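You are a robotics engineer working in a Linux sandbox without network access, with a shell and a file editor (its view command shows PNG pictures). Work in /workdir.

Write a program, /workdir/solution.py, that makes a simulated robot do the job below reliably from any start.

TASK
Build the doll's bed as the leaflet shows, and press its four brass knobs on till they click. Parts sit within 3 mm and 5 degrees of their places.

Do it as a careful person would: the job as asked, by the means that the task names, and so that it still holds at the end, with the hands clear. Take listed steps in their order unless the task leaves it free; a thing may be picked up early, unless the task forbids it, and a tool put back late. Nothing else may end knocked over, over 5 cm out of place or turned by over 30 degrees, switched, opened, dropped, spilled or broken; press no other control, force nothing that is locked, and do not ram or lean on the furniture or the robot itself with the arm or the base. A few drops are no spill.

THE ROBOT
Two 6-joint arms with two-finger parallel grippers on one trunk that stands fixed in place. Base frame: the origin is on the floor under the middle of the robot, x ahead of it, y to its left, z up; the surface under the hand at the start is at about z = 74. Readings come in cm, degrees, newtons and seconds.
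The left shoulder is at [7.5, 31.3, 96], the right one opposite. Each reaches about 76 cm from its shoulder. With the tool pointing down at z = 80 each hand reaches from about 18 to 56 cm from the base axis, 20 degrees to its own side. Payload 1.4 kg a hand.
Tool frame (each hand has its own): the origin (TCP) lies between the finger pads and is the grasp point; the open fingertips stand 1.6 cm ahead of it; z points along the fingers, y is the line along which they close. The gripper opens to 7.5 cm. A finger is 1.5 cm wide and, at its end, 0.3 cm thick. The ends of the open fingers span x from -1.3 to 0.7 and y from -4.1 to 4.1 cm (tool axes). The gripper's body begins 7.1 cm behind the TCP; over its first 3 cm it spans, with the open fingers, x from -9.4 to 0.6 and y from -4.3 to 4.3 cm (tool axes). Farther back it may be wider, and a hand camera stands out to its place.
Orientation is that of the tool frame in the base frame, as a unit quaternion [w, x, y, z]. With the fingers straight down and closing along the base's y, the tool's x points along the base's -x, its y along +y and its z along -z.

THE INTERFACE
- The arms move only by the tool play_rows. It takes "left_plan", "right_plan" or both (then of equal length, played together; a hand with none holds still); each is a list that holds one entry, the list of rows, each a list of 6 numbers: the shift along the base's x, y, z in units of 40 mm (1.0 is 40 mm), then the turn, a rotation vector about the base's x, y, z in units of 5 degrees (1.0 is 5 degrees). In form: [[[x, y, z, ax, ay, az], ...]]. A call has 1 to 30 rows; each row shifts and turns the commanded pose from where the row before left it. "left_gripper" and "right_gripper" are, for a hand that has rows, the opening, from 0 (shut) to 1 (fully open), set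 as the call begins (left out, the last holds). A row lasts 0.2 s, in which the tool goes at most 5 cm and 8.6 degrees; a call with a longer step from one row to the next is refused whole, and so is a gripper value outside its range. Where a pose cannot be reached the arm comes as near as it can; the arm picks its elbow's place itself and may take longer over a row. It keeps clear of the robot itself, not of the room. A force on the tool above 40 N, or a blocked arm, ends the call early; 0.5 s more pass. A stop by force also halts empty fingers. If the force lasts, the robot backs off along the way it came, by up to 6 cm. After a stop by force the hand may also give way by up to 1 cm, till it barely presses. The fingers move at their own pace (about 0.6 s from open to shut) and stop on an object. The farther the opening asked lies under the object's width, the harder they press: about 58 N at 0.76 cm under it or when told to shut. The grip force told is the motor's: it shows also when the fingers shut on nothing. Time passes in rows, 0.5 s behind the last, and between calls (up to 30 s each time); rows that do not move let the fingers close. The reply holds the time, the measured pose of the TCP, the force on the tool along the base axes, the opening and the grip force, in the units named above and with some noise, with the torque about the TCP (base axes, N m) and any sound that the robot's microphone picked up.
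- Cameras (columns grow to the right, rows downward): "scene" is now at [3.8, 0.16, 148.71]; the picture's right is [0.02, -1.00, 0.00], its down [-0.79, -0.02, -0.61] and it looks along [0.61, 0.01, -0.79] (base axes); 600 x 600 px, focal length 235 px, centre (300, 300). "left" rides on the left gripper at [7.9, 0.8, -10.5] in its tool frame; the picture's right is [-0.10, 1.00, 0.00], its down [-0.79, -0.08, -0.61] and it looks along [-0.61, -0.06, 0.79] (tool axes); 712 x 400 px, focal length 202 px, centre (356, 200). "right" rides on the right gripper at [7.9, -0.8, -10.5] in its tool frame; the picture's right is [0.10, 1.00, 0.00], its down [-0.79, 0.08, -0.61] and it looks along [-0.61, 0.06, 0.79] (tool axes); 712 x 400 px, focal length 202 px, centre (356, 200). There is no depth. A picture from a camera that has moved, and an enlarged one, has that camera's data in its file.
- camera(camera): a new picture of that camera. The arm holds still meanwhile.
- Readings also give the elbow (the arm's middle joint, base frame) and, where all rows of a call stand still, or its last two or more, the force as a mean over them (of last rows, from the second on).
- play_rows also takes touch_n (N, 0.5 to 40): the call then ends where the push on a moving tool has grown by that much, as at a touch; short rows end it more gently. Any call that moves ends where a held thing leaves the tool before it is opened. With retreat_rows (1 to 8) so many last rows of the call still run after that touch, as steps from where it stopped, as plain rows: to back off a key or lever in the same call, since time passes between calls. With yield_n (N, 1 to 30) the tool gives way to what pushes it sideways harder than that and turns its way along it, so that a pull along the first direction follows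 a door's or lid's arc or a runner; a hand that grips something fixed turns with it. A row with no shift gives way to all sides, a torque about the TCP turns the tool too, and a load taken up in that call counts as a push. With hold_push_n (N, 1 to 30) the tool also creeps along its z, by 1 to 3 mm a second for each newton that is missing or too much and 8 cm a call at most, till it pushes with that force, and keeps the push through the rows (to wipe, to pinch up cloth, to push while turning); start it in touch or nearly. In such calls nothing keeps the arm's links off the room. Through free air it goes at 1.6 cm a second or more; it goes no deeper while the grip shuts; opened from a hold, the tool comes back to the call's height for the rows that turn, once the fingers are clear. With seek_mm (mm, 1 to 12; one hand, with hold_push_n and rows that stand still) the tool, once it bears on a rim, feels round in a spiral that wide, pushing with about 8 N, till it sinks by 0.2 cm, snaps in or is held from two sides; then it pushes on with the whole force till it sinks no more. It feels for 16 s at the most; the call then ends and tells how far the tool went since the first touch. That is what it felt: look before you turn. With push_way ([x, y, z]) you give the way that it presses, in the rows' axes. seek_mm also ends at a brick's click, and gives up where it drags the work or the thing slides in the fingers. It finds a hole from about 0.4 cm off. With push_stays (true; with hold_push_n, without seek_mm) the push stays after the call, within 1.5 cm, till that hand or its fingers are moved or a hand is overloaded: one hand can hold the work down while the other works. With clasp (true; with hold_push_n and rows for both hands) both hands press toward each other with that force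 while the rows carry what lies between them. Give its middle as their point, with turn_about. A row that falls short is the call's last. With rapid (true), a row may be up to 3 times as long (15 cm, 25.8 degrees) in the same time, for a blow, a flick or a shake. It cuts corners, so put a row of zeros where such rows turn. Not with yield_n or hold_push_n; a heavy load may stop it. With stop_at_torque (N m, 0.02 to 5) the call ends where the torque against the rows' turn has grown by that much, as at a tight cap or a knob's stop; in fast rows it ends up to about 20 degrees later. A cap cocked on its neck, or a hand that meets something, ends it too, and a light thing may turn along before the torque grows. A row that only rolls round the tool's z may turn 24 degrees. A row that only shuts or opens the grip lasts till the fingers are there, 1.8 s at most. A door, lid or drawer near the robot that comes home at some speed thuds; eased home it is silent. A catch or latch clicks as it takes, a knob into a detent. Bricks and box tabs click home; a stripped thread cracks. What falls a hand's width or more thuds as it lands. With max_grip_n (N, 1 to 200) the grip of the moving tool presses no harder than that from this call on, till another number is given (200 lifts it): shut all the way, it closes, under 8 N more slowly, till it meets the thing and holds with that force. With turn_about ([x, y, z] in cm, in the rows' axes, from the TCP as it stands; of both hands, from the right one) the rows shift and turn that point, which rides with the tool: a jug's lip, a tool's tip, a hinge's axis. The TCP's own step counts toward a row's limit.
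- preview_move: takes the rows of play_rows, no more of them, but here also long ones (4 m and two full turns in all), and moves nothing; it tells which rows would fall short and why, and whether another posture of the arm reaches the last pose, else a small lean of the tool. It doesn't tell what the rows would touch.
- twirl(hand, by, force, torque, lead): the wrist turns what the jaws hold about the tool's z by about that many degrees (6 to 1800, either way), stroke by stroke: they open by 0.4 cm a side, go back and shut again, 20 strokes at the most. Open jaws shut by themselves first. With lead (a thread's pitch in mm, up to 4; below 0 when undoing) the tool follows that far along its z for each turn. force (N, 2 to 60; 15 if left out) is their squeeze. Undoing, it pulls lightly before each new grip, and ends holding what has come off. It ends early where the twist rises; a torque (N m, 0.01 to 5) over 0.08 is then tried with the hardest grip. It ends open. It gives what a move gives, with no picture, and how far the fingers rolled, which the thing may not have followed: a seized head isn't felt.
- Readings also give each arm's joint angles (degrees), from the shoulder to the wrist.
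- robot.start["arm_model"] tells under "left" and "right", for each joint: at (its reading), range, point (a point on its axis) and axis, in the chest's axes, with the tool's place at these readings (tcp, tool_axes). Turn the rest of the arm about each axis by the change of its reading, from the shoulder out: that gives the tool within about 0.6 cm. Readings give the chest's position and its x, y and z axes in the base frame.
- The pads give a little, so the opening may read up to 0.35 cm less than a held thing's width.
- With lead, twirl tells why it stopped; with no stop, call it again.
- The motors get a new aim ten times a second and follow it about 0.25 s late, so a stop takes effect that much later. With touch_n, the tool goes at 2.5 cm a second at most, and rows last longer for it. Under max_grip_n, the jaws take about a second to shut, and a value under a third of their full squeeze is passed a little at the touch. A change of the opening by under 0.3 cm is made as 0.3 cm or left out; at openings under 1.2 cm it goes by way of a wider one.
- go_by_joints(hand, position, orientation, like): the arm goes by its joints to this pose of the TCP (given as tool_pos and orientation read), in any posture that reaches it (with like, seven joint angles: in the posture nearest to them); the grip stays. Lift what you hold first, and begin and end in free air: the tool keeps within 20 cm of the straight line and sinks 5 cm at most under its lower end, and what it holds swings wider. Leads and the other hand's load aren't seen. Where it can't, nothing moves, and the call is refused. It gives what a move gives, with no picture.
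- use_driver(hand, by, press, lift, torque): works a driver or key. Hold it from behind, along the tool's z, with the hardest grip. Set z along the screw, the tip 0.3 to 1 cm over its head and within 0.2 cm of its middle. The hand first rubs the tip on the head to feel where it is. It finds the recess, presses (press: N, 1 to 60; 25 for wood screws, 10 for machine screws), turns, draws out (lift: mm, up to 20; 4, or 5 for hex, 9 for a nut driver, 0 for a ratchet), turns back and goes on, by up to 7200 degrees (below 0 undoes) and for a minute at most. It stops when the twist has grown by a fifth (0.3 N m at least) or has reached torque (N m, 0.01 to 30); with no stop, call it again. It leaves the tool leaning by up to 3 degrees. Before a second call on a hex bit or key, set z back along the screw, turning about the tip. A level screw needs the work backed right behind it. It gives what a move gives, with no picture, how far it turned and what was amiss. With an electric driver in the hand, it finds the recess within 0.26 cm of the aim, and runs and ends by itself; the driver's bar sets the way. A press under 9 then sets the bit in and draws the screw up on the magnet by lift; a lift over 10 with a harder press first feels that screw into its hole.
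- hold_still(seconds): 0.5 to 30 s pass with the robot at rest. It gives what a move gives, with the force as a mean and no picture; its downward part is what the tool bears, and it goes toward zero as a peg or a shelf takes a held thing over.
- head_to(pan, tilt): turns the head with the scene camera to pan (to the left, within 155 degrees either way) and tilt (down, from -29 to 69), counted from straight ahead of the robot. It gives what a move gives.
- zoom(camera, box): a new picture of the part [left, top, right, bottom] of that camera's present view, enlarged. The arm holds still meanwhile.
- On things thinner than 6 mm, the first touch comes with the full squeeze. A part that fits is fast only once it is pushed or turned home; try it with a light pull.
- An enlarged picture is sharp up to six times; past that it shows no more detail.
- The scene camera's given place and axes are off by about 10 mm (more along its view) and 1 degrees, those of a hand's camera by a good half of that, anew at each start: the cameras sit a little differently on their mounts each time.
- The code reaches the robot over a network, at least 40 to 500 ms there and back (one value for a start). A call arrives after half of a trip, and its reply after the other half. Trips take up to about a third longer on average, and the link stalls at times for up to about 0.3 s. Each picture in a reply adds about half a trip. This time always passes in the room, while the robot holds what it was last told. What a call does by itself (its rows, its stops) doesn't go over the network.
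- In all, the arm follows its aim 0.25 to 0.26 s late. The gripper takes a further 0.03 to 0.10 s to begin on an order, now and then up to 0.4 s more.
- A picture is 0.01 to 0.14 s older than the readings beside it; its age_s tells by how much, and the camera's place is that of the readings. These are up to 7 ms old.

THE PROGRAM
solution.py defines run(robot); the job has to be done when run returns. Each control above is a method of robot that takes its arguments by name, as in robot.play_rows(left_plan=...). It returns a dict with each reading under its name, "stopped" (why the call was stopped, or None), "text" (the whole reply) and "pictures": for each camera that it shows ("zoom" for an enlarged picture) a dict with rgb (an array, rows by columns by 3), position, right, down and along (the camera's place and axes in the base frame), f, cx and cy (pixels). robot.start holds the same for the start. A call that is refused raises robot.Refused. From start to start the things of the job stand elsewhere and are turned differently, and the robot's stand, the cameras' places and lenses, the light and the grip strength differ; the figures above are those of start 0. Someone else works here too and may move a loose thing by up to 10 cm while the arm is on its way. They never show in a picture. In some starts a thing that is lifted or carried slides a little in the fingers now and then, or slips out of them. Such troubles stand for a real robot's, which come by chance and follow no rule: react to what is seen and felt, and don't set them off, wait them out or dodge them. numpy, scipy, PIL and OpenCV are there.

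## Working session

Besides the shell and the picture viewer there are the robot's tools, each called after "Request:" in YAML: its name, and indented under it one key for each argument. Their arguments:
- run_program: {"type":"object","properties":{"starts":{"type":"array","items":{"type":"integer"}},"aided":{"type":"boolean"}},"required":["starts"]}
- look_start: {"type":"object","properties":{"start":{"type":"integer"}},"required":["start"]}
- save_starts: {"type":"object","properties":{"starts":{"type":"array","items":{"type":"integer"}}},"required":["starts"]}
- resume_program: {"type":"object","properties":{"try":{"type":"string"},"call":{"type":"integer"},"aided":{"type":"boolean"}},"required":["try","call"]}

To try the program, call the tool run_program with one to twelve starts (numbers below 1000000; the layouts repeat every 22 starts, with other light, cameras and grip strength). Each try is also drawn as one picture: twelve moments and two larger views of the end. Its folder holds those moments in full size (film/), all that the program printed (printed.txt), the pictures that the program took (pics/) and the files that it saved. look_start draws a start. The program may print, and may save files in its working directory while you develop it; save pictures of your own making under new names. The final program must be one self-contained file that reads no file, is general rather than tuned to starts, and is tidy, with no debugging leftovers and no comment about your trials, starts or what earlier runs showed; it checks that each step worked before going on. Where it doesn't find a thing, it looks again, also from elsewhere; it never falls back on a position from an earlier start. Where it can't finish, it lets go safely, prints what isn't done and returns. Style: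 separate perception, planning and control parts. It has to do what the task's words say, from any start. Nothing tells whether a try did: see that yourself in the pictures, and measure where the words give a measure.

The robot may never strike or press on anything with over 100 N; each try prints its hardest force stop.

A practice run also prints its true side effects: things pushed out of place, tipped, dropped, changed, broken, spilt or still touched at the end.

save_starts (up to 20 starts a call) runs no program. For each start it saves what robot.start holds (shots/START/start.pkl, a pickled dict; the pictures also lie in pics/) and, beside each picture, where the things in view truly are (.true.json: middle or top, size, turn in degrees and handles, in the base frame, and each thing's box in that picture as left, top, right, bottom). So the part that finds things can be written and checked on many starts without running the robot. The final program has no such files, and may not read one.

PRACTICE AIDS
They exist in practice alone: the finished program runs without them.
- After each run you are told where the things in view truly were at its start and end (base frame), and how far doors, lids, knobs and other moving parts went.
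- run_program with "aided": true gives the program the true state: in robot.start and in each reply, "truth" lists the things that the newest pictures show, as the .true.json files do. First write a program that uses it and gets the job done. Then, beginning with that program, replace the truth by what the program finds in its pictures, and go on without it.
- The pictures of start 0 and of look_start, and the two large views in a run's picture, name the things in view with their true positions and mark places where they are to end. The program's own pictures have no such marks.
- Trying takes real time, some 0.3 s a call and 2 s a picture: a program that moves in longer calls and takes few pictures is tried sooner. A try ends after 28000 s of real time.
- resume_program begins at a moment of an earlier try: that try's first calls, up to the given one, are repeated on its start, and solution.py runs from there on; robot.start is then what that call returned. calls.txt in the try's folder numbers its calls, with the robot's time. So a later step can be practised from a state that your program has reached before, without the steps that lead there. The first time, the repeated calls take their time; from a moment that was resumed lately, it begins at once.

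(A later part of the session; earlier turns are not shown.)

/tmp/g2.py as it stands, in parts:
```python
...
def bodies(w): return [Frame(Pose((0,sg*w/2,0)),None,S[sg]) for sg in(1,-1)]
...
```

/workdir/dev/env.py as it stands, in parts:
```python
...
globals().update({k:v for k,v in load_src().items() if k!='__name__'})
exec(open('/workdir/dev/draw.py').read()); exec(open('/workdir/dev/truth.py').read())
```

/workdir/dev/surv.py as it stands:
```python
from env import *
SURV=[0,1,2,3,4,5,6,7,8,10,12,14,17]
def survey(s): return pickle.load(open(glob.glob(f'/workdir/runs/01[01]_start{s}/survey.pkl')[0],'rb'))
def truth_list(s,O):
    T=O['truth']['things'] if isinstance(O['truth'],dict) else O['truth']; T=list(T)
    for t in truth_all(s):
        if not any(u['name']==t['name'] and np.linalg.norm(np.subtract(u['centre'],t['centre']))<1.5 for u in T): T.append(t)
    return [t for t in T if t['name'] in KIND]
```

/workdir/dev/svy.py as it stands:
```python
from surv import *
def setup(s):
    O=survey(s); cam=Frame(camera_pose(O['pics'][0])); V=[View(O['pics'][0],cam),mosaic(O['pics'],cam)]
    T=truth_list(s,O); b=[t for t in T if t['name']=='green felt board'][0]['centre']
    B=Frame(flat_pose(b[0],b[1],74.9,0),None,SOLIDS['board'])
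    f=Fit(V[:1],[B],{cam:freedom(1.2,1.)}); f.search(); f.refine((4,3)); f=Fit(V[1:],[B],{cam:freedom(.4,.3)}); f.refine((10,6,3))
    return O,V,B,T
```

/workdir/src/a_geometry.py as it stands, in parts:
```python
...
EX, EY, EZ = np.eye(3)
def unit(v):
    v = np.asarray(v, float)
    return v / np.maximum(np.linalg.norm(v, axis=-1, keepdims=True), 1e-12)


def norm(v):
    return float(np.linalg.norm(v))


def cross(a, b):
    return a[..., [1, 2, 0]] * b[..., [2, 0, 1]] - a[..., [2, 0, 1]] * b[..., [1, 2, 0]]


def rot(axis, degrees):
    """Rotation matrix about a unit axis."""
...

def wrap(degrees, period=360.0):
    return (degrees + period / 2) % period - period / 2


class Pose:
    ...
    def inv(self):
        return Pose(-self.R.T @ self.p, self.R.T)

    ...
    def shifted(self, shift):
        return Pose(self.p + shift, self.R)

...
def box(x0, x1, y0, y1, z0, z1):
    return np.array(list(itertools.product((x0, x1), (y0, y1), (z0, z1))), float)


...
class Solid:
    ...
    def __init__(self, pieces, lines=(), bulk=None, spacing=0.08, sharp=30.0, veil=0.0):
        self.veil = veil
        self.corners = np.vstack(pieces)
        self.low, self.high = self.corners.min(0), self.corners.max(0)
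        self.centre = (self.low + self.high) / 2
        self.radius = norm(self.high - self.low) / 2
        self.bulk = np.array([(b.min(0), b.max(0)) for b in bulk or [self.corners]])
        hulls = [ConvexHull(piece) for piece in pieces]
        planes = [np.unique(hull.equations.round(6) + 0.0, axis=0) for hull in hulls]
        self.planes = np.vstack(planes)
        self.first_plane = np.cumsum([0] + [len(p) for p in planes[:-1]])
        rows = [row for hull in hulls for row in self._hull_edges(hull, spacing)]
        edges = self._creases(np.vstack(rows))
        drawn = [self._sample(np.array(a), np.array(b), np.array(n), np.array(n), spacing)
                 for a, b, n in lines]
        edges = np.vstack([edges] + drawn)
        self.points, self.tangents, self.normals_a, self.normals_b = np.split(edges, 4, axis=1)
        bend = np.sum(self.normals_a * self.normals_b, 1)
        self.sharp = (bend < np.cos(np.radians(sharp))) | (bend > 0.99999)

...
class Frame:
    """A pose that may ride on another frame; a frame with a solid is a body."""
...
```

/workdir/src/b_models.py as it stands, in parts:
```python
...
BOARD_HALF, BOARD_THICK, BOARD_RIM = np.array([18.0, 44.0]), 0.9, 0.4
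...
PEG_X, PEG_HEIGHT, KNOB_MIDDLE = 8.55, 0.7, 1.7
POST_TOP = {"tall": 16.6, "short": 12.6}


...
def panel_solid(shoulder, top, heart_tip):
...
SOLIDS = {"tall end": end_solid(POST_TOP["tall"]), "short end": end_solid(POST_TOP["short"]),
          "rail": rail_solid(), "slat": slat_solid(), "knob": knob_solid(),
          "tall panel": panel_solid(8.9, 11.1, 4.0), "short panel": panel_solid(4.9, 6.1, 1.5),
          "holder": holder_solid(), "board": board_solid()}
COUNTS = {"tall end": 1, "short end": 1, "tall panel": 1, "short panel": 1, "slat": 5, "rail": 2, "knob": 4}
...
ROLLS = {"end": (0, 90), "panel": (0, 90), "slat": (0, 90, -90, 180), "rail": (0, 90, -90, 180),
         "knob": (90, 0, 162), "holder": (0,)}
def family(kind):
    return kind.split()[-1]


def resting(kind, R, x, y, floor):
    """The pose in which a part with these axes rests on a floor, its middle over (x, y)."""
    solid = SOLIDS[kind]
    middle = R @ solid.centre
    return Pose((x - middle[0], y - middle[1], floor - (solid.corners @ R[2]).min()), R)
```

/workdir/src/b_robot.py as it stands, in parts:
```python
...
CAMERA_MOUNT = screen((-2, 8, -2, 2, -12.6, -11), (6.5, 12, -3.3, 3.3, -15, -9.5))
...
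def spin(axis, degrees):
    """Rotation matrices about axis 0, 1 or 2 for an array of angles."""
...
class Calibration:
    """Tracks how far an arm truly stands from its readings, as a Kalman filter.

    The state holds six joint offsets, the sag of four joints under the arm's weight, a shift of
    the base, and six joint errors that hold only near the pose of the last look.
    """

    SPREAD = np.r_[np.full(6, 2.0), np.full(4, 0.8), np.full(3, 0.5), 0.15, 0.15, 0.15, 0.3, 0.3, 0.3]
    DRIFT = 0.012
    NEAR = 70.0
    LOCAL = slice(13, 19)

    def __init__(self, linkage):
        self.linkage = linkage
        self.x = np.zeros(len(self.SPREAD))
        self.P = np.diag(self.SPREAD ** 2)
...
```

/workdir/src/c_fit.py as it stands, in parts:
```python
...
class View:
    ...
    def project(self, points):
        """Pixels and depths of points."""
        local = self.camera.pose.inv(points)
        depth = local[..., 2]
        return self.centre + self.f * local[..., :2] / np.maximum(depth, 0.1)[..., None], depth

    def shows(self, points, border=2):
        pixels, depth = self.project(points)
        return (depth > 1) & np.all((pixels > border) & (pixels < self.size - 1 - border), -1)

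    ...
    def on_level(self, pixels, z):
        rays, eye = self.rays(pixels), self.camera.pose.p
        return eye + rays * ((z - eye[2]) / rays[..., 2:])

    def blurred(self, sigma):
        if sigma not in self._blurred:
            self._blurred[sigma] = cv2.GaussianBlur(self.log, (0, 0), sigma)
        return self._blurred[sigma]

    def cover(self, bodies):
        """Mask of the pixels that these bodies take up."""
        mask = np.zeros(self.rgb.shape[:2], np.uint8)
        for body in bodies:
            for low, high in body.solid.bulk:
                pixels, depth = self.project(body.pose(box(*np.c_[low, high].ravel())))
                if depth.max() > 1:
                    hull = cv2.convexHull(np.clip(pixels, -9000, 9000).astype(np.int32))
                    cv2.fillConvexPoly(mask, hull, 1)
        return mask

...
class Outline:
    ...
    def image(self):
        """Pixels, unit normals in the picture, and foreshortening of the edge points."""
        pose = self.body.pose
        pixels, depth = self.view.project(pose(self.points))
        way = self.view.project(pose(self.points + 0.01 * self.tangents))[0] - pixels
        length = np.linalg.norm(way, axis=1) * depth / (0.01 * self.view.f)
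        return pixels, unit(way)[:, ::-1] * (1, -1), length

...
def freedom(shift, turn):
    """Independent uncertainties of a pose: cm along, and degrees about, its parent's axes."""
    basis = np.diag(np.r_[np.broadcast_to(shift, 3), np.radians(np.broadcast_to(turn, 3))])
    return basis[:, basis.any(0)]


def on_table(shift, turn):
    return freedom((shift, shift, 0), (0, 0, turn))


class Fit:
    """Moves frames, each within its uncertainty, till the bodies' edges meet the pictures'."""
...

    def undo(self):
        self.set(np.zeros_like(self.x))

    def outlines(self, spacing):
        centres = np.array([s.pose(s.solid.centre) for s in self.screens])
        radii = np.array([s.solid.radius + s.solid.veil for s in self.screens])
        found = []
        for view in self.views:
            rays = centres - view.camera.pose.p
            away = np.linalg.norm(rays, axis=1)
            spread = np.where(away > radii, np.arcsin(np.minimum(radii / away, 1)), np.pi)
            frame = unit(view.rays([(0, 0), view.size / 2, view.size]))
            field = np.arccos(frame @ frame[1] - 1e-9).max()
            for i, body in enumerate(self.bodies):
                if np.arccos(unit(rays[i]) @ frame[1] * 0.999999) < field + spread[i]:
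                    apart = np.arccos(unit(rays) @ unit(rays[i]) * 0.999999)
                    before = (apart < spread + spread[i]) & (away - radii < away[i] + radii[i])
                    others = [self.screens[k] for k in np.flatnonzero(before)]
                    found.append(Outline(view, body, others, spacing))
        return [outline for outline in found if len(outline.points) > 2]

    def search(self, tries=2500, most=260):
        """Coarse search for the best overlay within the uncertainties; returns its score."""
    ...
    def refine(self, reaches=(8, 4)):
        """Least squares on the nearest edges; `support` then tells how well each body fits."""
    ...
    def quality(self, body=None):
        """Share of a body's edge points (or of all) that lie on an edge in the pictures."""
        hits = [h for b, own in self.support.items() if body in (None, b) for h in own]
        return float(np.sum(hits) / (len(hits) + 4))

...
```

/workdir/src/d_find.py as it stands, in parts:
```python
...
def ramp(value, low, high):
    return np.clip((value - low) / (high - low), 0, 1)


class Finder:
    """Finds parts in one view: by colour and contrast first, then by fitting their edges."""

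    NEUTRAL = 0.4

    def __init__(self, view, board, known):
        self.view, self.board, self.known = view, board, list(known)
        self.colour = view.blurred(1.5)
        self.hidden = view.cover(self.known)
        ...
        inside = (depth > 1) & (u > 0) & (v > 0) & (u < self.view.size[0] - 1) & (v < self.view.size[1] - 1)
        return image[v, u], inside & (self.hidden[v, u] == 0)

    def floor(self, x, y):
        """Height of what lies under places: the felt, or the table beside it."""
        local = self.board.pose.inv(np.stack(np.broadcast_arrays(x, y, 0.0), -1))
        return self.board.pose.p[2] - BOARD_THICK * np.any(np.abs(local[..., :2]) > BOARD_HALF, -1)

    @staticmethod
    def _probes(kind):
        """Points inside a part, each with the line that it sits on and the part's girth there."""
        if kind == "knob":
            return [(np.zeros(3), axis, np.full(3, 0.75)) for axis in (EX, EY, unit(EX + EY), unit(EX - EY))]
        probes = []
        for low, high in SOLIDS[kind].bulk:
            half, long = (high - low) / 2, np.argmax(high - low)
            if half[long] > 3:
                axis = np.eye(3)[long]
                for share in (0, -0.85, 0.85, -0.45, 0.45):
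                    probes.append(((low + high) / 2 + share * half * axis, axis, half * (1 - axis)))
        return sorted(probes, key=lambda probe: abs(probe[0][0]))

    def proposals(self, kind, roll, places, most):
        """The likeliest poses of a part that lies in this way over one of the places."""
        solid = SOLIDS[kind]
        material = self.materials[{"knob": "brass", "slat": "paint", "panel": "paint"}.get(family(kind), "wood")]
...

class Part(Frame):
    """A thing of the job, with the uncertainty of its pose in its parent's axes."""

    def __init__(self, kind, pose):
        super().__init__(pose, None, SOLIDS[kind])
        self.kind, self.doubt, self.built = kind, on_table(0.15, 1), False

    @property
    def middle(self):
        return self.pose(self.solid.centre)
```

View /tmp/a.png

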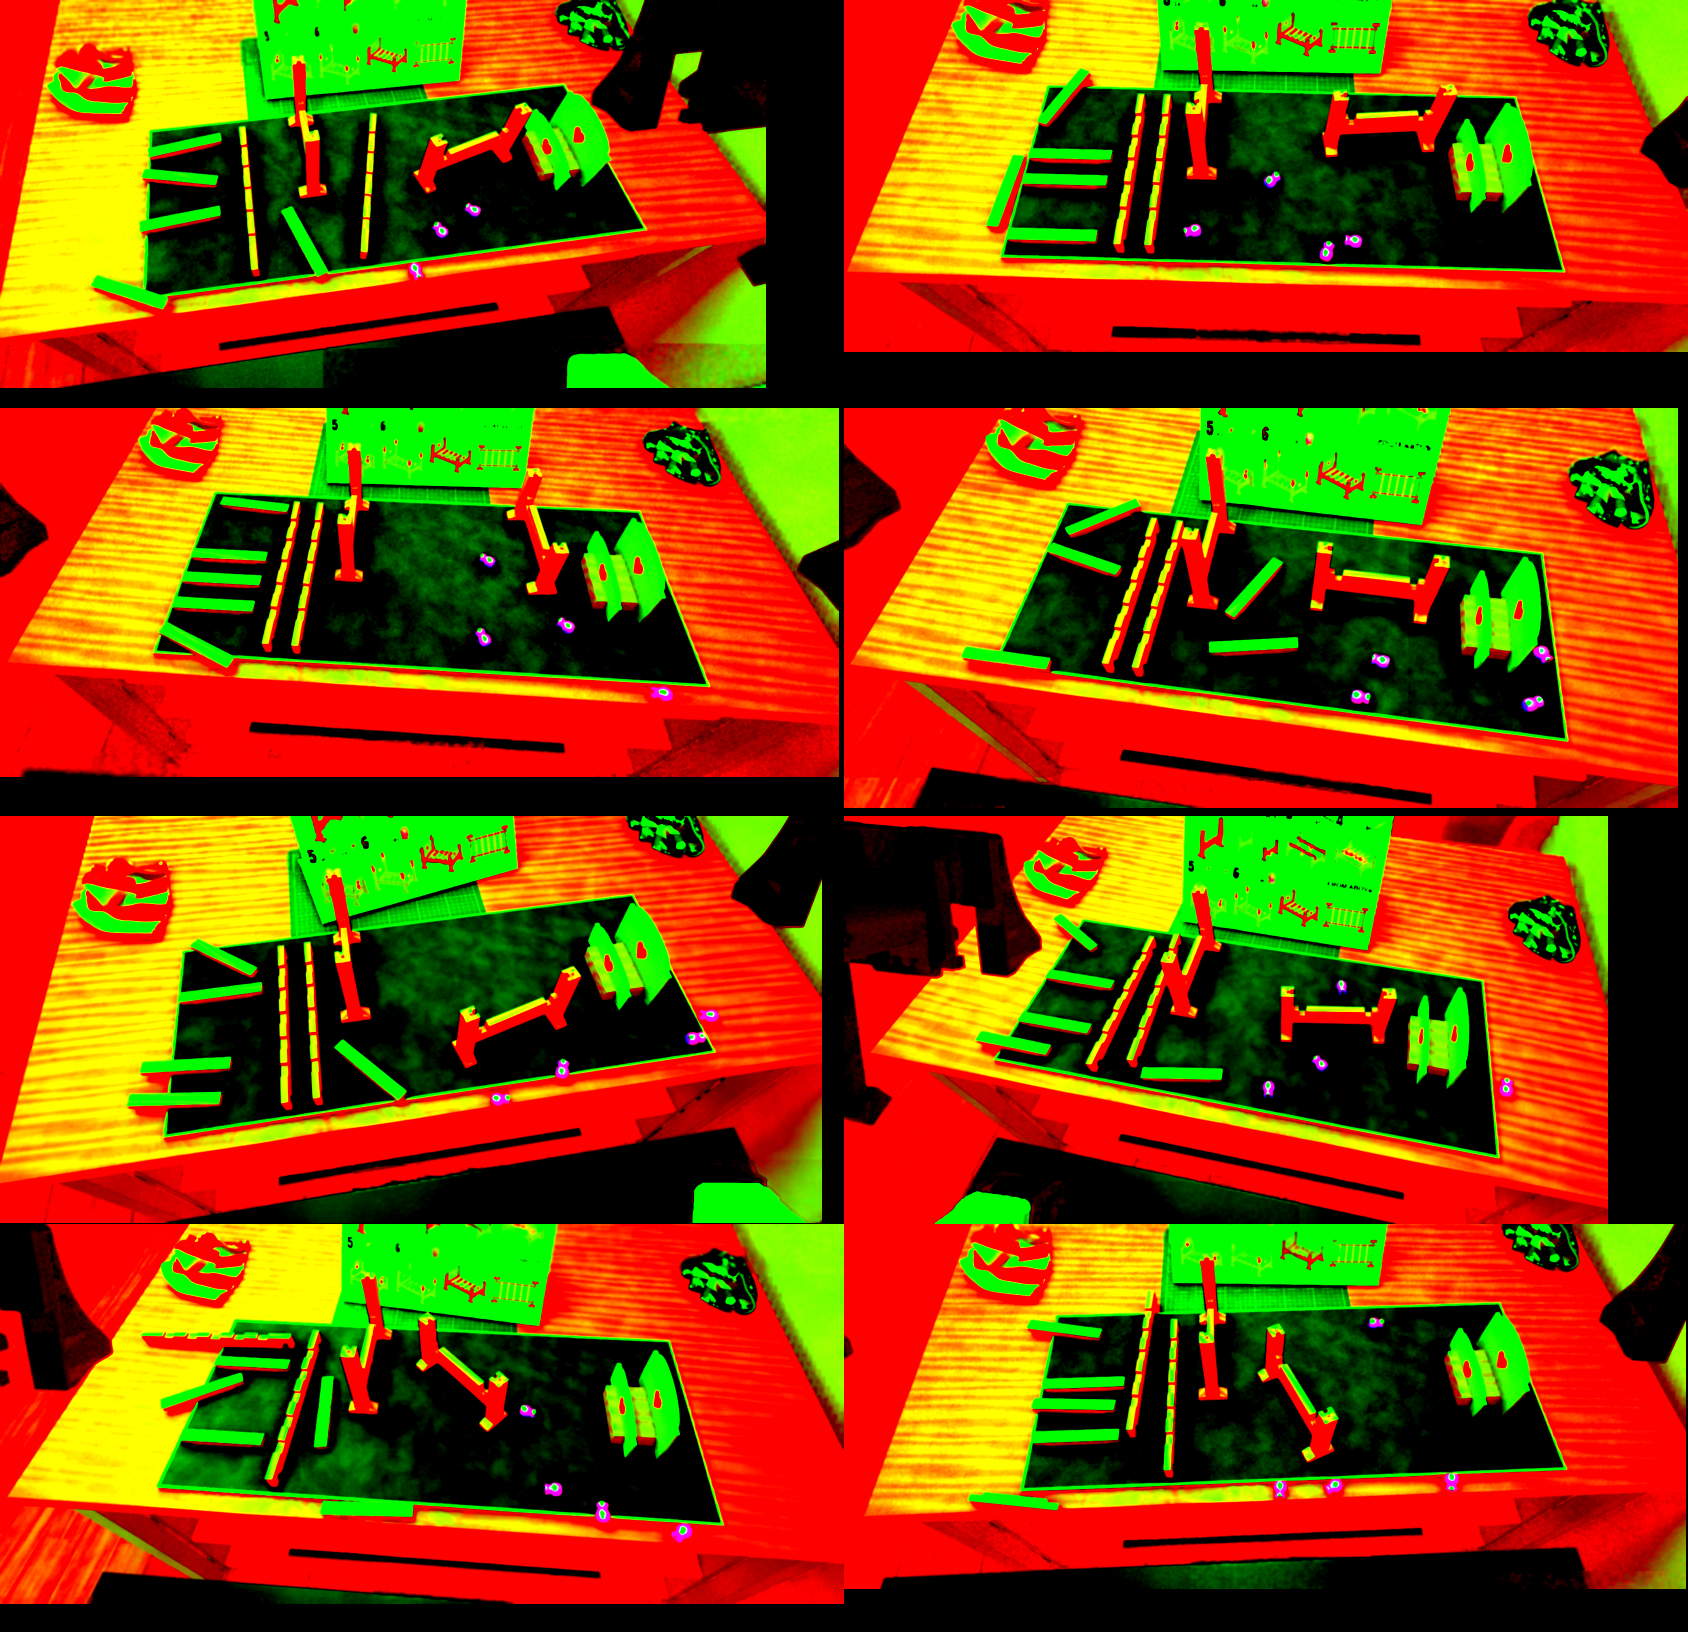

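```bash
cd /workdir; python - <<'E'
s=open('src/d_find.py').read()
head=s[:s.index('class Finder:')]
new='''class Part(Frame):
    """A thing of the job, with the uncertainty of its pose in its parent's axes."""

    def __init__(self, kind, pose):
        super().__init__(pose, None, SOLIDS[kind])
        self.kind, self.family, self.built = kind, family(kind), False
        self.doubt = on_table(0.1, 0.6)

    @property
    def middle(self):
        return self.pose(self.solid.centre)


def floor_at(board, x, y):
    """Height of what lies under places: the felt, or the table beside it."""
    local = board.pose.inv(np.stack(np.broadcast_arrays(x, y, 0.0), -1))
    return board.pose.p[2] - BOARD_THICK * np.any(np.abs(local[..., :2]) > BOARD_HALF, -1)


def looseness(kind, pose, board):
    """How a resting part may differ from a rough guess; on the board's edge it may tilt."""
    solid = SOLIDS[kind]
    corners = pose(box(*np.c_[solid.low, solid.high].ravel()))
    askew = np.ptp(floor_at(board, *corners[:, :2].T)) > 0
    if kind == "knob":
        tilt = 12 if askew or pose.tilt > 120 else 3
        return freedom((0.4, 0.4, 0.3 * askew), (tilt, tilt, 15))
    turn = np.radians(45 / solid.radius)
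    askew = askew and kind in ("slat", "rail")
    along = np.diag([1.1, 0.5, 0.4 * askew, 0.09 * askew, 0.6 * turn * askew, turn])
    return np.kron(np.eye(2), rot(EZ, pose.yaw)) @ along[:, along.any(0)]


class Finder:
    """Finds parts in one view: by colour and contrast first, then by fitting their edges."""

    NEUTRAL = 0.4
    SURE = 0.66

    def __init__(self, view, board, known, felt):
        self.view, self.board, self.known = view, board, list(known)
        self.colour = view.blurred(1.5)
        self.hidden = view.cover(self.known)
        red, green, blue = np.moveaxis(self.colour - felt.astype(np.float32), 2, 0)
        warm, yellow = red - green, green - blue
        self.materials = {"wood": ramp(warm, 0.16, 0.28) * ramp(warm, 0.85, 0.7),
                          "paint": ramp(green, 0.1, 0.35) * ramp(warm, 0.36, 0.27),
                          "heart": ramp(warm, 0.6, 0.8),
                          "brass": ramp(yellow - 0.6 * warm, 0.08, 0.28) * ramp(warm, 0.1, 0.2)}

    def _at(self, image, points):
        pixels, depth = self.view.project(points)
        u, v = (np.clip(pixels[..., a] + 0.5, 0, self.view.size[a] - 1).astype(int) for a in (0, 1))
        inside = (depth > 1) & (u > 0) & (v > 0) & (u < self.view.size[0] - 1) & (v < self.view.size[1] - 1)
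        return image[v, u], inside & (self.hidden[v, u] == 0)

    def _rest(self, kind, R, x, y):
        in_holder = family(kind) == "panel" and R[2, 2] > 0.7
        return resting(kind, R, x, y, floor_at(self.board, x, y) + HOLDER_FLOOR * in_holder)

    @staticmethod
    def _probes(kind):
        """Points in a part, each with its material, and the line and girth that it has there."""
        if kind == "knob":
            return [(np.zeros(3), "brass", axis, np.full(3, 0.75))
                    for axis in (EX, EY, unit(EX + EY), unit(EX - EY))]
        if family(kind) == "panel":
            shoulder, _, tip = PANELS[kind]
            return [(EZ * (tip + 1.7), "heart", None, None)] + [
                (np.array([x, 0, z]), "paint", None, None)
                for x in (-6.5, 6.5, -3, 3) for z in (shoulder - 0.6, shoulder - 2)]
        probes = []
        for low, high in SOLIDS[kind].bulk:
            half, axis = (high - low) / 2, np.eye(3)[np.argmax(high - low)]
            for share in (0, -0.85, 0.85, -0.45, 0.45) if half.max() > 3 else ():
                probes.append(((low + high) / 2 + share * half * axis, "paint" if kind == "slat" else "wood",
                               axis, half * (1 - axis)))
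        return sorted(probes, key=lambda probe: abs(probe[0][0]))

    def proposals(self, kind, roll, places):
        """Poses of a part that lies in this way over one of the places, the likeliest first."""
        solid, probes = SOLIDS[kind], self._probes(kind)
        period = 360 if family(kind) in ("end", "panel") and roll else 180
        yaws = np.linspace(0, period, 1 if kind == "knob" else int(solid.high[0] * period / 32), endpoint=False)
        R = spin(2, yaws) @ rot(EX, roll)
        lying = self._rest(kind, rot(EX, roll), *self.board.pose.p[:2])
        height = lying(solid.centre)[2] - self.board.pose.p[2]
        middles = np.c_[places, floor_at(self.board, *places.T) + height]
        if roll == 0 or period == 180:
            like, shown = self._at(self.materials[probes[0][1]], middles + R[0] @ (probes[0][0] - solid.centre))
            middles = middles[(like > 0.3) | ~shown & self.view.shows(middles)]
        spot, turn = np.mgrid[:len(middles), :len(yaws)].reshape(2, -1)
        score = np.zeros(len(spot))
        for k, (point, material, axis, girth) in enumerate(probes):
            inner = middles[spot] + (R @ (point - solid.centre))[turn]
            like, shown = self._at(self.materials[material], inner)
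            if axis is not None:
                across = unit(cross((R @ axis)[turn], inner - self.view.camera.pose.p))
                reach = np.abs(np.einsum("na,nab->nb", across, R[turn])) @ girth + 0.7
                colour, stands_out = self._at(self.colour, inner)[0], 0
                for side in (-1, 1):
                    beside, free = self._at(self.colour, inner + side * across * reach[:, None])
                    contrast = ramp(np.linalg.norm(beside - colour, axis=1), 0.08, 0.4)
                    stands_out = stands_out + np.where(free, contrast, 0.7) / 2
                like = like * stands_out ** 2
            score += np.where(shown, like, self.NEUTRAL)
            keep = score > 0.07 + 0.38 * k
            spot, turn, score = spot[keep], turn[keep], score[keep]
        if kind in ("slat", "rail"):
            for beyond in (-1.2, -2.4, 1.2, 2.4):
                ends = middles[spot] + R[turn, :, 0] * (np.sign(beyond) * solid.high[0] + beyond)
                like, shown = self._at(self.materials[probes[0][1]], ends)
                score -= np.where(shown, like, self.NEUTRAL) * 0.25
        while len(score):
            best = np.argmax(score)
            yield self._rest(kind, R[turn[best]], *middles[spot[best], :2])
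            near = np.linalg.norm(middles[spot] - middles[spot[best]], axis=1) < 2.0
            keep = ~(near & (np.abs(wrap(yaws[turn] - yaws[turn[best]], period)) < 15))
            spot, turn, score = spot[keep], turn[keep], score[keep]

    def overlap(self, pose):
        """How well a knob's outline covers the brass about it."""
        pieces = [self.view.project(pose(piece))[0] for piece in SOLIDS["knob"].pieces]
        reach = 2.1 * self.view.f / self.view.project(pose.p)[1]
        corner, scale = self.view.project(pose.p)[0] - reach, 24 / reach
        warp = np.c_[scale * np.eye(2), -scale * corner]
        brass, hidden = (cv2.warpAffine(image, warp, (48, 48)) for image in (self.materials["brass"], self.hidden))
        brass = ndimage.binary_fill_holes(cv2.morphologyEx(brass, cv2.MORPH_CLOSE, np.ones((5, 5))) > 0.4)
        drawn = np.zeros((48, 48), np.uint8)
        for pixels in pieces:
            cv2.fillConvexPoly(drawn, cv2.convexHull(((pixels - corner) * scale * 16).astype(np.int32)), 1, shift=4)
        drawn, seen = drawn > 0, hidden == 0
        return np.sum(drawn & brass & seen) / (np.sum((drawn | brass) & seen) + 10)

    def weigh(self, kind, pose, search=True):
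        """Fits a part from a rough guess; returns its merit and its pose."""
        body = Frame(pose, None, SOLIDS[kind])
        fit = Fit([self.view], [body], {body: looseness(kind, pose, self.board)}, self.known,
                  4 if kind == "knob" else 8)
        if search:
            fit.search(tries=700, most=120)
        fit.refine((5, 3) if search else (6, 3))
        merit = fit.quality() - 0.004 * fit.x @ fit.x
        return (0.35 * merit + 0.65 * self.overlap(body.pose) if kind == "knob" else merit), body.pose

    def identify(self, kind, pose):
        """Tries each way in which the part could lie at about this pose; returns the best."""
        x, y, _ = middle = pose(SOLIDS[kind].centre)
        if kind in ("slat", "rail"):
            guesses = [self._rest(kind, rot(EZ, pose.yaw) @ rot(EX, roll), x, y) for roll in ROLLS[kind]]
            return max((self.weigh(kind, guess) for guess in guesses), key=first)
        if kind != "knob":
            return self.weigh(kind, pose)
        middle = self._brass_middle(middle)
        guesses = []
        for roll, step in zip(ROLLS[kind], (20, 360, 120)):
            for yaw in range(0, 360, step):
                guess = self._rest(kind, rot(EZ, yaw) @ rot(EX, roll), x, y)
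                spot = self.view.on_level(middle, guess(KNOB_BULK)[2])
                guesses.append(guess.shifted(spot - guess(KNOB_BULK)))
        guesses.sort(key=lambda guess: -self.overlap(guess))
        return max((self.weigh(kind, guess, False) for guess in guesses[:8]), key=first)

    def _brass_middle(self, point):
        """The pixel in the middle of the patch of brass near a point."""
        pixel, depth = self.view.project(point)
        disc = np.mgrid[-10:11, -10:11].reshape(2, -1).T / 10
        disc = disc[np.sum(disc ** 2, 1) <= 1] * 2.0 * self.view.f / depth
        for _ in range(3):
            brass = cv2.remap(self.materials["brass"], (pixel + disc)[None].astype(np.float32), None,
                              cv2.INTER_LINEAR)[0]
            pixel = pixel + brass @ disc / (brass.sum() + 1)
        return pixel

    def collides(self, kind, pose):
        """Whether a part at this pose would share its room with a known one."""
        balls = SOLIDS[kind].balls
        return any(np.mean(box_gaps(pose(balls[:, :3]), [other]) < 0.3 * balls[:, 3]) > 0.2
                   for other in self.known if isinstance(other, Part))

    def find(self, kind, count, places, rolls=None, patience=6):
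        """Up to `count` parts of a kind over the places; they join the known bodies."""
        found = []
        for roll in rolls or ROLLS[family(kind)][:1]:
            misses = 0
            for pose in self.proposals(kind, roll, places):
                if len(found) == count or misses > patience:
                    break
                if self.collides(kind, pose):
                    continue
                merit, pose = self.identify(kind, pose) if kind == "knob" else self.weigh(kind, pose)
                if merit > 0.35 and kind in ("slat", "rail"):
                    merit, pose = max((merit, pose), self.identify(kind, pose), key=first)
                if merit > self.SURE and not self.collides(kind, pose):
                    found.append(Part(kind, pose))
                    found[-1].merit = merit
                    self.known.append(found[-1])
                    self.hidden |= self.view.cover(found[-1:])
                else:
                    misses += 1
        return found


def felt_colour(view, board):
    """The felt's log colour in a view, by which the other colours are judged."""
    spots = board.pose(np.mgrid[-16:17:2, -42:43:2, 0:1].reshape(3, -1).T)
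    u, v = view.project(spots[view.shows(spots)])[0].astype(int).T
    colours = view.blurred(1.5)[v, u]
    return np.median(colours[np.argsort(colours[:, 0] - colours[:, 1])[:len(colours) // 2 + 1]], 0)
'''
open('src/d_find.py','w').write(head+new)

s=open('src/a_geometry.py').read()
s=s.replace('''def wrap(degrees''','''def first(pair):
    return pair[0]


def wrap(degrees''')
s=s.replace('''        self.veil = veil
''','''        self.pieces, self.veil = pieces, veil
''')
s=s.replace('''        hulls = [ConvexHull''','''        self.balls = np.vstack([self._fill(low, high) for low, high in self.bulk])
        hulls = [ConvexHull''')
s=s.replace('''    @staticmethod
    def _sample''','''    @staticmethod
    def _fill(low, high):
        """Balls (x, y, z, radius) that roughly fill a box."""
        radius = max((high - low).min() / 2, 0.6, (high - low).max() / 30)
        counts = np.maximum(np.round((high - low) / (2 * radius)), 1).astype(int)
        steps = [low[a] + (np.arange(counts[a]) + 0.5) / counts[a] * (high - low)[a] for a in range(3)]
        return np.array([(*point, radius) for point in itertools.product(*steps)])

    @staticmethod
    def _sample''')
s+='''

def box_gaps(points, bodies):
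    """Distance from each point to the nearest of the boxes that enclose these bodies."""
    flat = np.reshape(points, (-1, 3)).astype(np.float32)
    gaps = np.full(len(flat), 50.0, np.float32)
    for body in bodies:
        pose = body.pose
        local = (flat - pose.p.astype(np.float32)) @ pose.R.astype(np.float32)
        for low, high in body.solid.bulk.astype(np.float32):
            outside = np.maximum(np.maximum(low - local, local - high), 0)
            np.minimum(gaps, np.einsum("na,na->n", outside, outside) ** 0.5, out=gaps)
    return gaps.reshape(np.shape(points)[:-1])
'''
open('src/a_geometry.py','w').write(s)
s=open('src/b_models.py').read()
s=s.replace('''POST_TOP = {"tall": 16.6, "short": 12.6}
''','''KNOB_BULK = np.array([0, 0, -0.3])
HOLDER_FLOOR = 0.6
POST_TOP = {"tall": 16.6, "short": 12.6}
PANELS = {"tall panel": (8.9, 11.1, 4.0), "short panel": (4.9, 6.1, 1.5)}  # shoulder, top, heart's tip
''')
s=s.replace('''"tall panel": panel_solid(8.9, 11.1, 4.0), "short panel": panel_solid(4.9, 6.1, 1.5),''','''**{kind: panel_solid(*heights) for kind, heights in PANELS.items()},''')
open('src/b_models.py','w').write(s)
E
cat > /tmp/k.py <<'E'
import sys; sys.path.insert(0,'/workdir/dev')
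from svy import *
for s in ([int(a) for a in sys.argv[1:]] or SURV):
    O,V,B,T=setup(s); t0=time.time()
    F=Finder(V[1],B,[],felt_colour(V[1],B)); places=B.pose(np.mgrid[-24:24:.55,-54:62:.55,0:1].reshape(3,-1).T)[:,:2]
    out=f'{s}:'
    for kind,n in COUNTS.items():
        t1=time.time(); P=F.find(kind,n,places); out+=f' | {kind[:7]}'
        for p in P:
            t=min((t for t in T if KIND[t['name']]==kind),key=lambda t:norm(p.middle-t['centre']))
            e=norm(p.middle-t['centre']); dt=abs(p.pose.tilt-t['tilt'])
            out+=f' {p.merit*100:.0f}'+(f'(e{e:.1f})' if e>.3 else '')+(f'(t{p.pose.tilt:.0f}/{t["tilt"]})' if dt>8 else '')
        if len(P)<n: out+=' MISSING'
    print(out,f'{time.time()-t0:.1f}s')
E
python /tmp/k.py
```

```text
0: | tall en 82 | short e 70 | tall pa 85 | short p 80 | slat 90 88 88 88 86 | rail 87 85 | knob 86 76 92 83 3.8s
1: | tall en 76 | short e 76 | tall pa 84 | short p 82 | slat 87 79 81 88 89 | rail 85 85 | knob 88 80 84 81 3.8s
2: | tall en 74 | short e 72 | tall pa 86 | short p 83 | slat 88 84 86 82(e0.4) 82 | rail 87 84 | knob 85 85 83 82 3.4s
3: | tall en 74 | short e 73 | tall pa 85 | short p 82 | slat 89 90 89 87 91 | rail 85 83 | knob 82 88 84 81 3.8s
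4: | tall en 79 | short e 73 | tall pa 84 | short p 80 | slat 91 85 91 82 92 | rail 87 87 | knob 85 88 88(e1.0) 77 3.4s
5: | tall en 76 | short e 72 | tall pa 85 | short p MISSING | slat 89 91 86 88 80(e0.5) | rail 88 84 | knob 80 84 87 86 3.8s
6: | tall en 76 | short e 72 | tall pa 81 | short p 79 | slat 80(e0.3)(t18/0) 85 76 91 83 | rail 82 79(e1.4) | knob 86 84(e1.2) 84 75 3.1s
7: | tall en 77 | short e 78 | tall pa 83 | short p 81 | slat 82 92 75 84 89 | rail 88 84 | knob 81 78 81 90 2.9s
8: | tall en 73 | short e 69 | tall pa 85 | short p 80 | slat 89(t10/0) 90 86 92 82(e0.3) | rail 83 78 | knob 79 78 84 MISSING 3.4s
10: | tall en 72 | short e 78 | tall pa 82 | short p 80 | slat 82 77 82 85 90 | rail 81 83(e0.4) | knob 81 78 81(e0.4) 76 2.8s
12: | tall en 75 | short e 77 | tall pa 80 | short p 82 | slat 90 88 87 76 86 | rail 87 84 | knob 82(e1.1) 78 83 87 3.1s
14: | tall en 78 | short e 74 | tall pa 85 | short p 82 | slat 91 82 88 82 89 | rail 86 82 | knob 84 84 85 88 3.2s
17: | tall en 80 | short e 80 | tall pa 85 | short p 82 | slat 89 84 82 91 87 | rail 85 84 | knob 83 90 88 84 2.9s
```

```bash
cd /workdir
python - <<'E'
s=open('src/d_find.py').read()
s=s.replace('''"heart": ramp(warm, 0.6, 0.8),''','''"heart": cv2.dilate(ramp(warm, 0.6, 0.8), np.ones((7, 7))),''')
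s=s.replace("0.09 * askew","0.05 * askew")
open('src/d_find.py','w').write(s)
s=open('src/c_fit.py').read()
s=s.replace('''        for body in bodies:
            for low, high in body.solid.bulk:
                pixels''','''        for body in self.outside(bodies):
            for low, high in body.solid.bulk:
                pixels''')
s=s.replace('''    def cover(self, bodies):''','''    def outside(self, bodies):
        """The bodies, less the camera's own housing."""
        return [b for b in bodies if not (b.solid is CAMERA_MOUNT and b.parent is self.camera.parent)]

    def cover(self, bodies):''')
s=s.replace('''others = [self.screens[k] for k in np.flatnonzero(before)]''','''others = view.outside(self.screens[k] for k in np.flatnonzero(before))''')
s=s.replace('''    def undo(self):''','''    def search_for(self, frame, bodies, views=None):
        """Coarse search for one of the frames alone, by some of the bodies."""
        frame.local = self.start[frame]
        alone = Fit(views or self.views, bodies, {frame: self.free[frame]}, self.screens, self.spacing)
        alone.search(tries=300 * len(alone.x))
        self.x[self.slots[frame]] = alone.x

    def undo(self):''')
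open('src/c_fit.py','w').write(s)
s=open('src/b_robot.py').read()
s=s.replace("np.full(3, 0.5), 0.15","1.4, 1.4, 0.4, 0.15")
open('src/b_robot.py','w').write(s)
E
ls runs/011_start1/pics; head -12 runs/011_start1/calls.txt | cut -c1-150; python - <<'E'
import sys; sys.path.insert(0,'/workdir/dev')
from svy import *
O=survey(1); print(O['start'].keys()); print(O['last'].keys()); print(O['last']['text'][:900]); print({k:v for k,v in O['hand'][0]['pic'].items() if k!='rgb'})
E
```

```text
000_left.json
000_left.png
000_right.json
000_right.png
000_scene.json
000_scene.png
006_scene.json
006_scene.png
007_zoom.json
007_zoom.png
008_zoom.json
008_zoom.png
009_zoom.json
009_zoom.png
010_zoom.json
010_zoom.png
012_left.json
012_left.png
015_left.json
015_left.png
030_right.json
030_right.png
032_right.json
032_right.png
1 0.9 s go_by_joints
2 3.9 s play_rows
3 4.8 s go_by_joints
4 7.9 s play_rows
5 8.0 s camera
6 8.4 s zoom
7 8.6 s zoom
8 8.8 s zoom
9 9.0 s zoom
10 12.3 s play_rows
11 12.4 s camera
12 14.7 s play_rows
dict_keys(['stopped', 'text', 'time', 'left_tool_pos', 'left_orientation', 'left_contact_force', 'left_wrist_torque', 'left_width', 'left_grip_force', 'left_joint angles', 'left_elbow', 'right_tool_pos', 'right_orientation', 'right_contact_force', 'right_wrist_torque', 'right_width', 'right_grip_force', 'right_joint angles', 'right_elbow', 'chest position', 'chest axes', 'head pan, tilt', 'truth', 'pictures', 'arm_model'])
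dict_keys(['stopped', 'text', 'time', 'left_tool_pos', 'left_orientation', 'left_contact_force', 'left_wrist_torque', 'left_width', 'left_grip_force', 'left_joint angles', 'left_elbow', 'right_tool_pos', 'right_orientation', 'right_contact_force', 'right_wrist_torque', 'right_width', 'right_grip_force', 'right_joint angles', 'right_elbow', "right joints allow a turn about the tool's z of", 'chest position', 'chest axes', 'head pan, tilt', 'truth'])
time: 7.9
left_tool_pos: [24.5, 31.59, 121.03]
left_orientation: [0.469, -0.038, 0.882, 0.021]
left_contact_force: [-0.3, 0.0, -0.4]
left_wrist_torque: [-0.05, 0.0, 0.02]
left_width: 7.5
left_grip_force: 0.1
left_joint angles: [-4.8, -35.6, 0.0, 84.4, 75.2, 90.1, 0.0]
left_elbow: [-7.31, 28.88, 117.49]
right_tool_pos: [24.53, -31.53, 120.93]
right_orientation: [0.471, 0.034, 0.881, -0.017]
right_contact_force: [-1.1, -5.1, -1.3]
right_wrist_torque: [0.01, 0.04, 0.21]
right_width: 7.5
right_grip_force: 0.1
right_joint angles: [-5.6, -35.9, 0.0, 85.0, 74.8, 88.8, -0.6]
right_elbow: [-7.4, -28.69, 117.4]
right joints allow a turn about the tool's z of: [140.0, -140.0]
chest position: [0.01, 0.01, 96.0]
chest axes: [[1.0, 0.0, 0.0], [0.0, 1.0, 0.0], [0.0, 0.0, 1.0]]
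head pan, tilt: [3.0, 48.5]
{'position': array([ 32.07,  15.49, 108.75]), 'right': array([ 0.58,  0.81, -0.  ]), 'down': array([ 0.55, -0.39,  0.74]), 'along': array([ 0.6 , -0.43, -0.68]), 'f': 201.5, 'cx': 356.0, 'cy': 200.0, 'age_s': 0.032}
```

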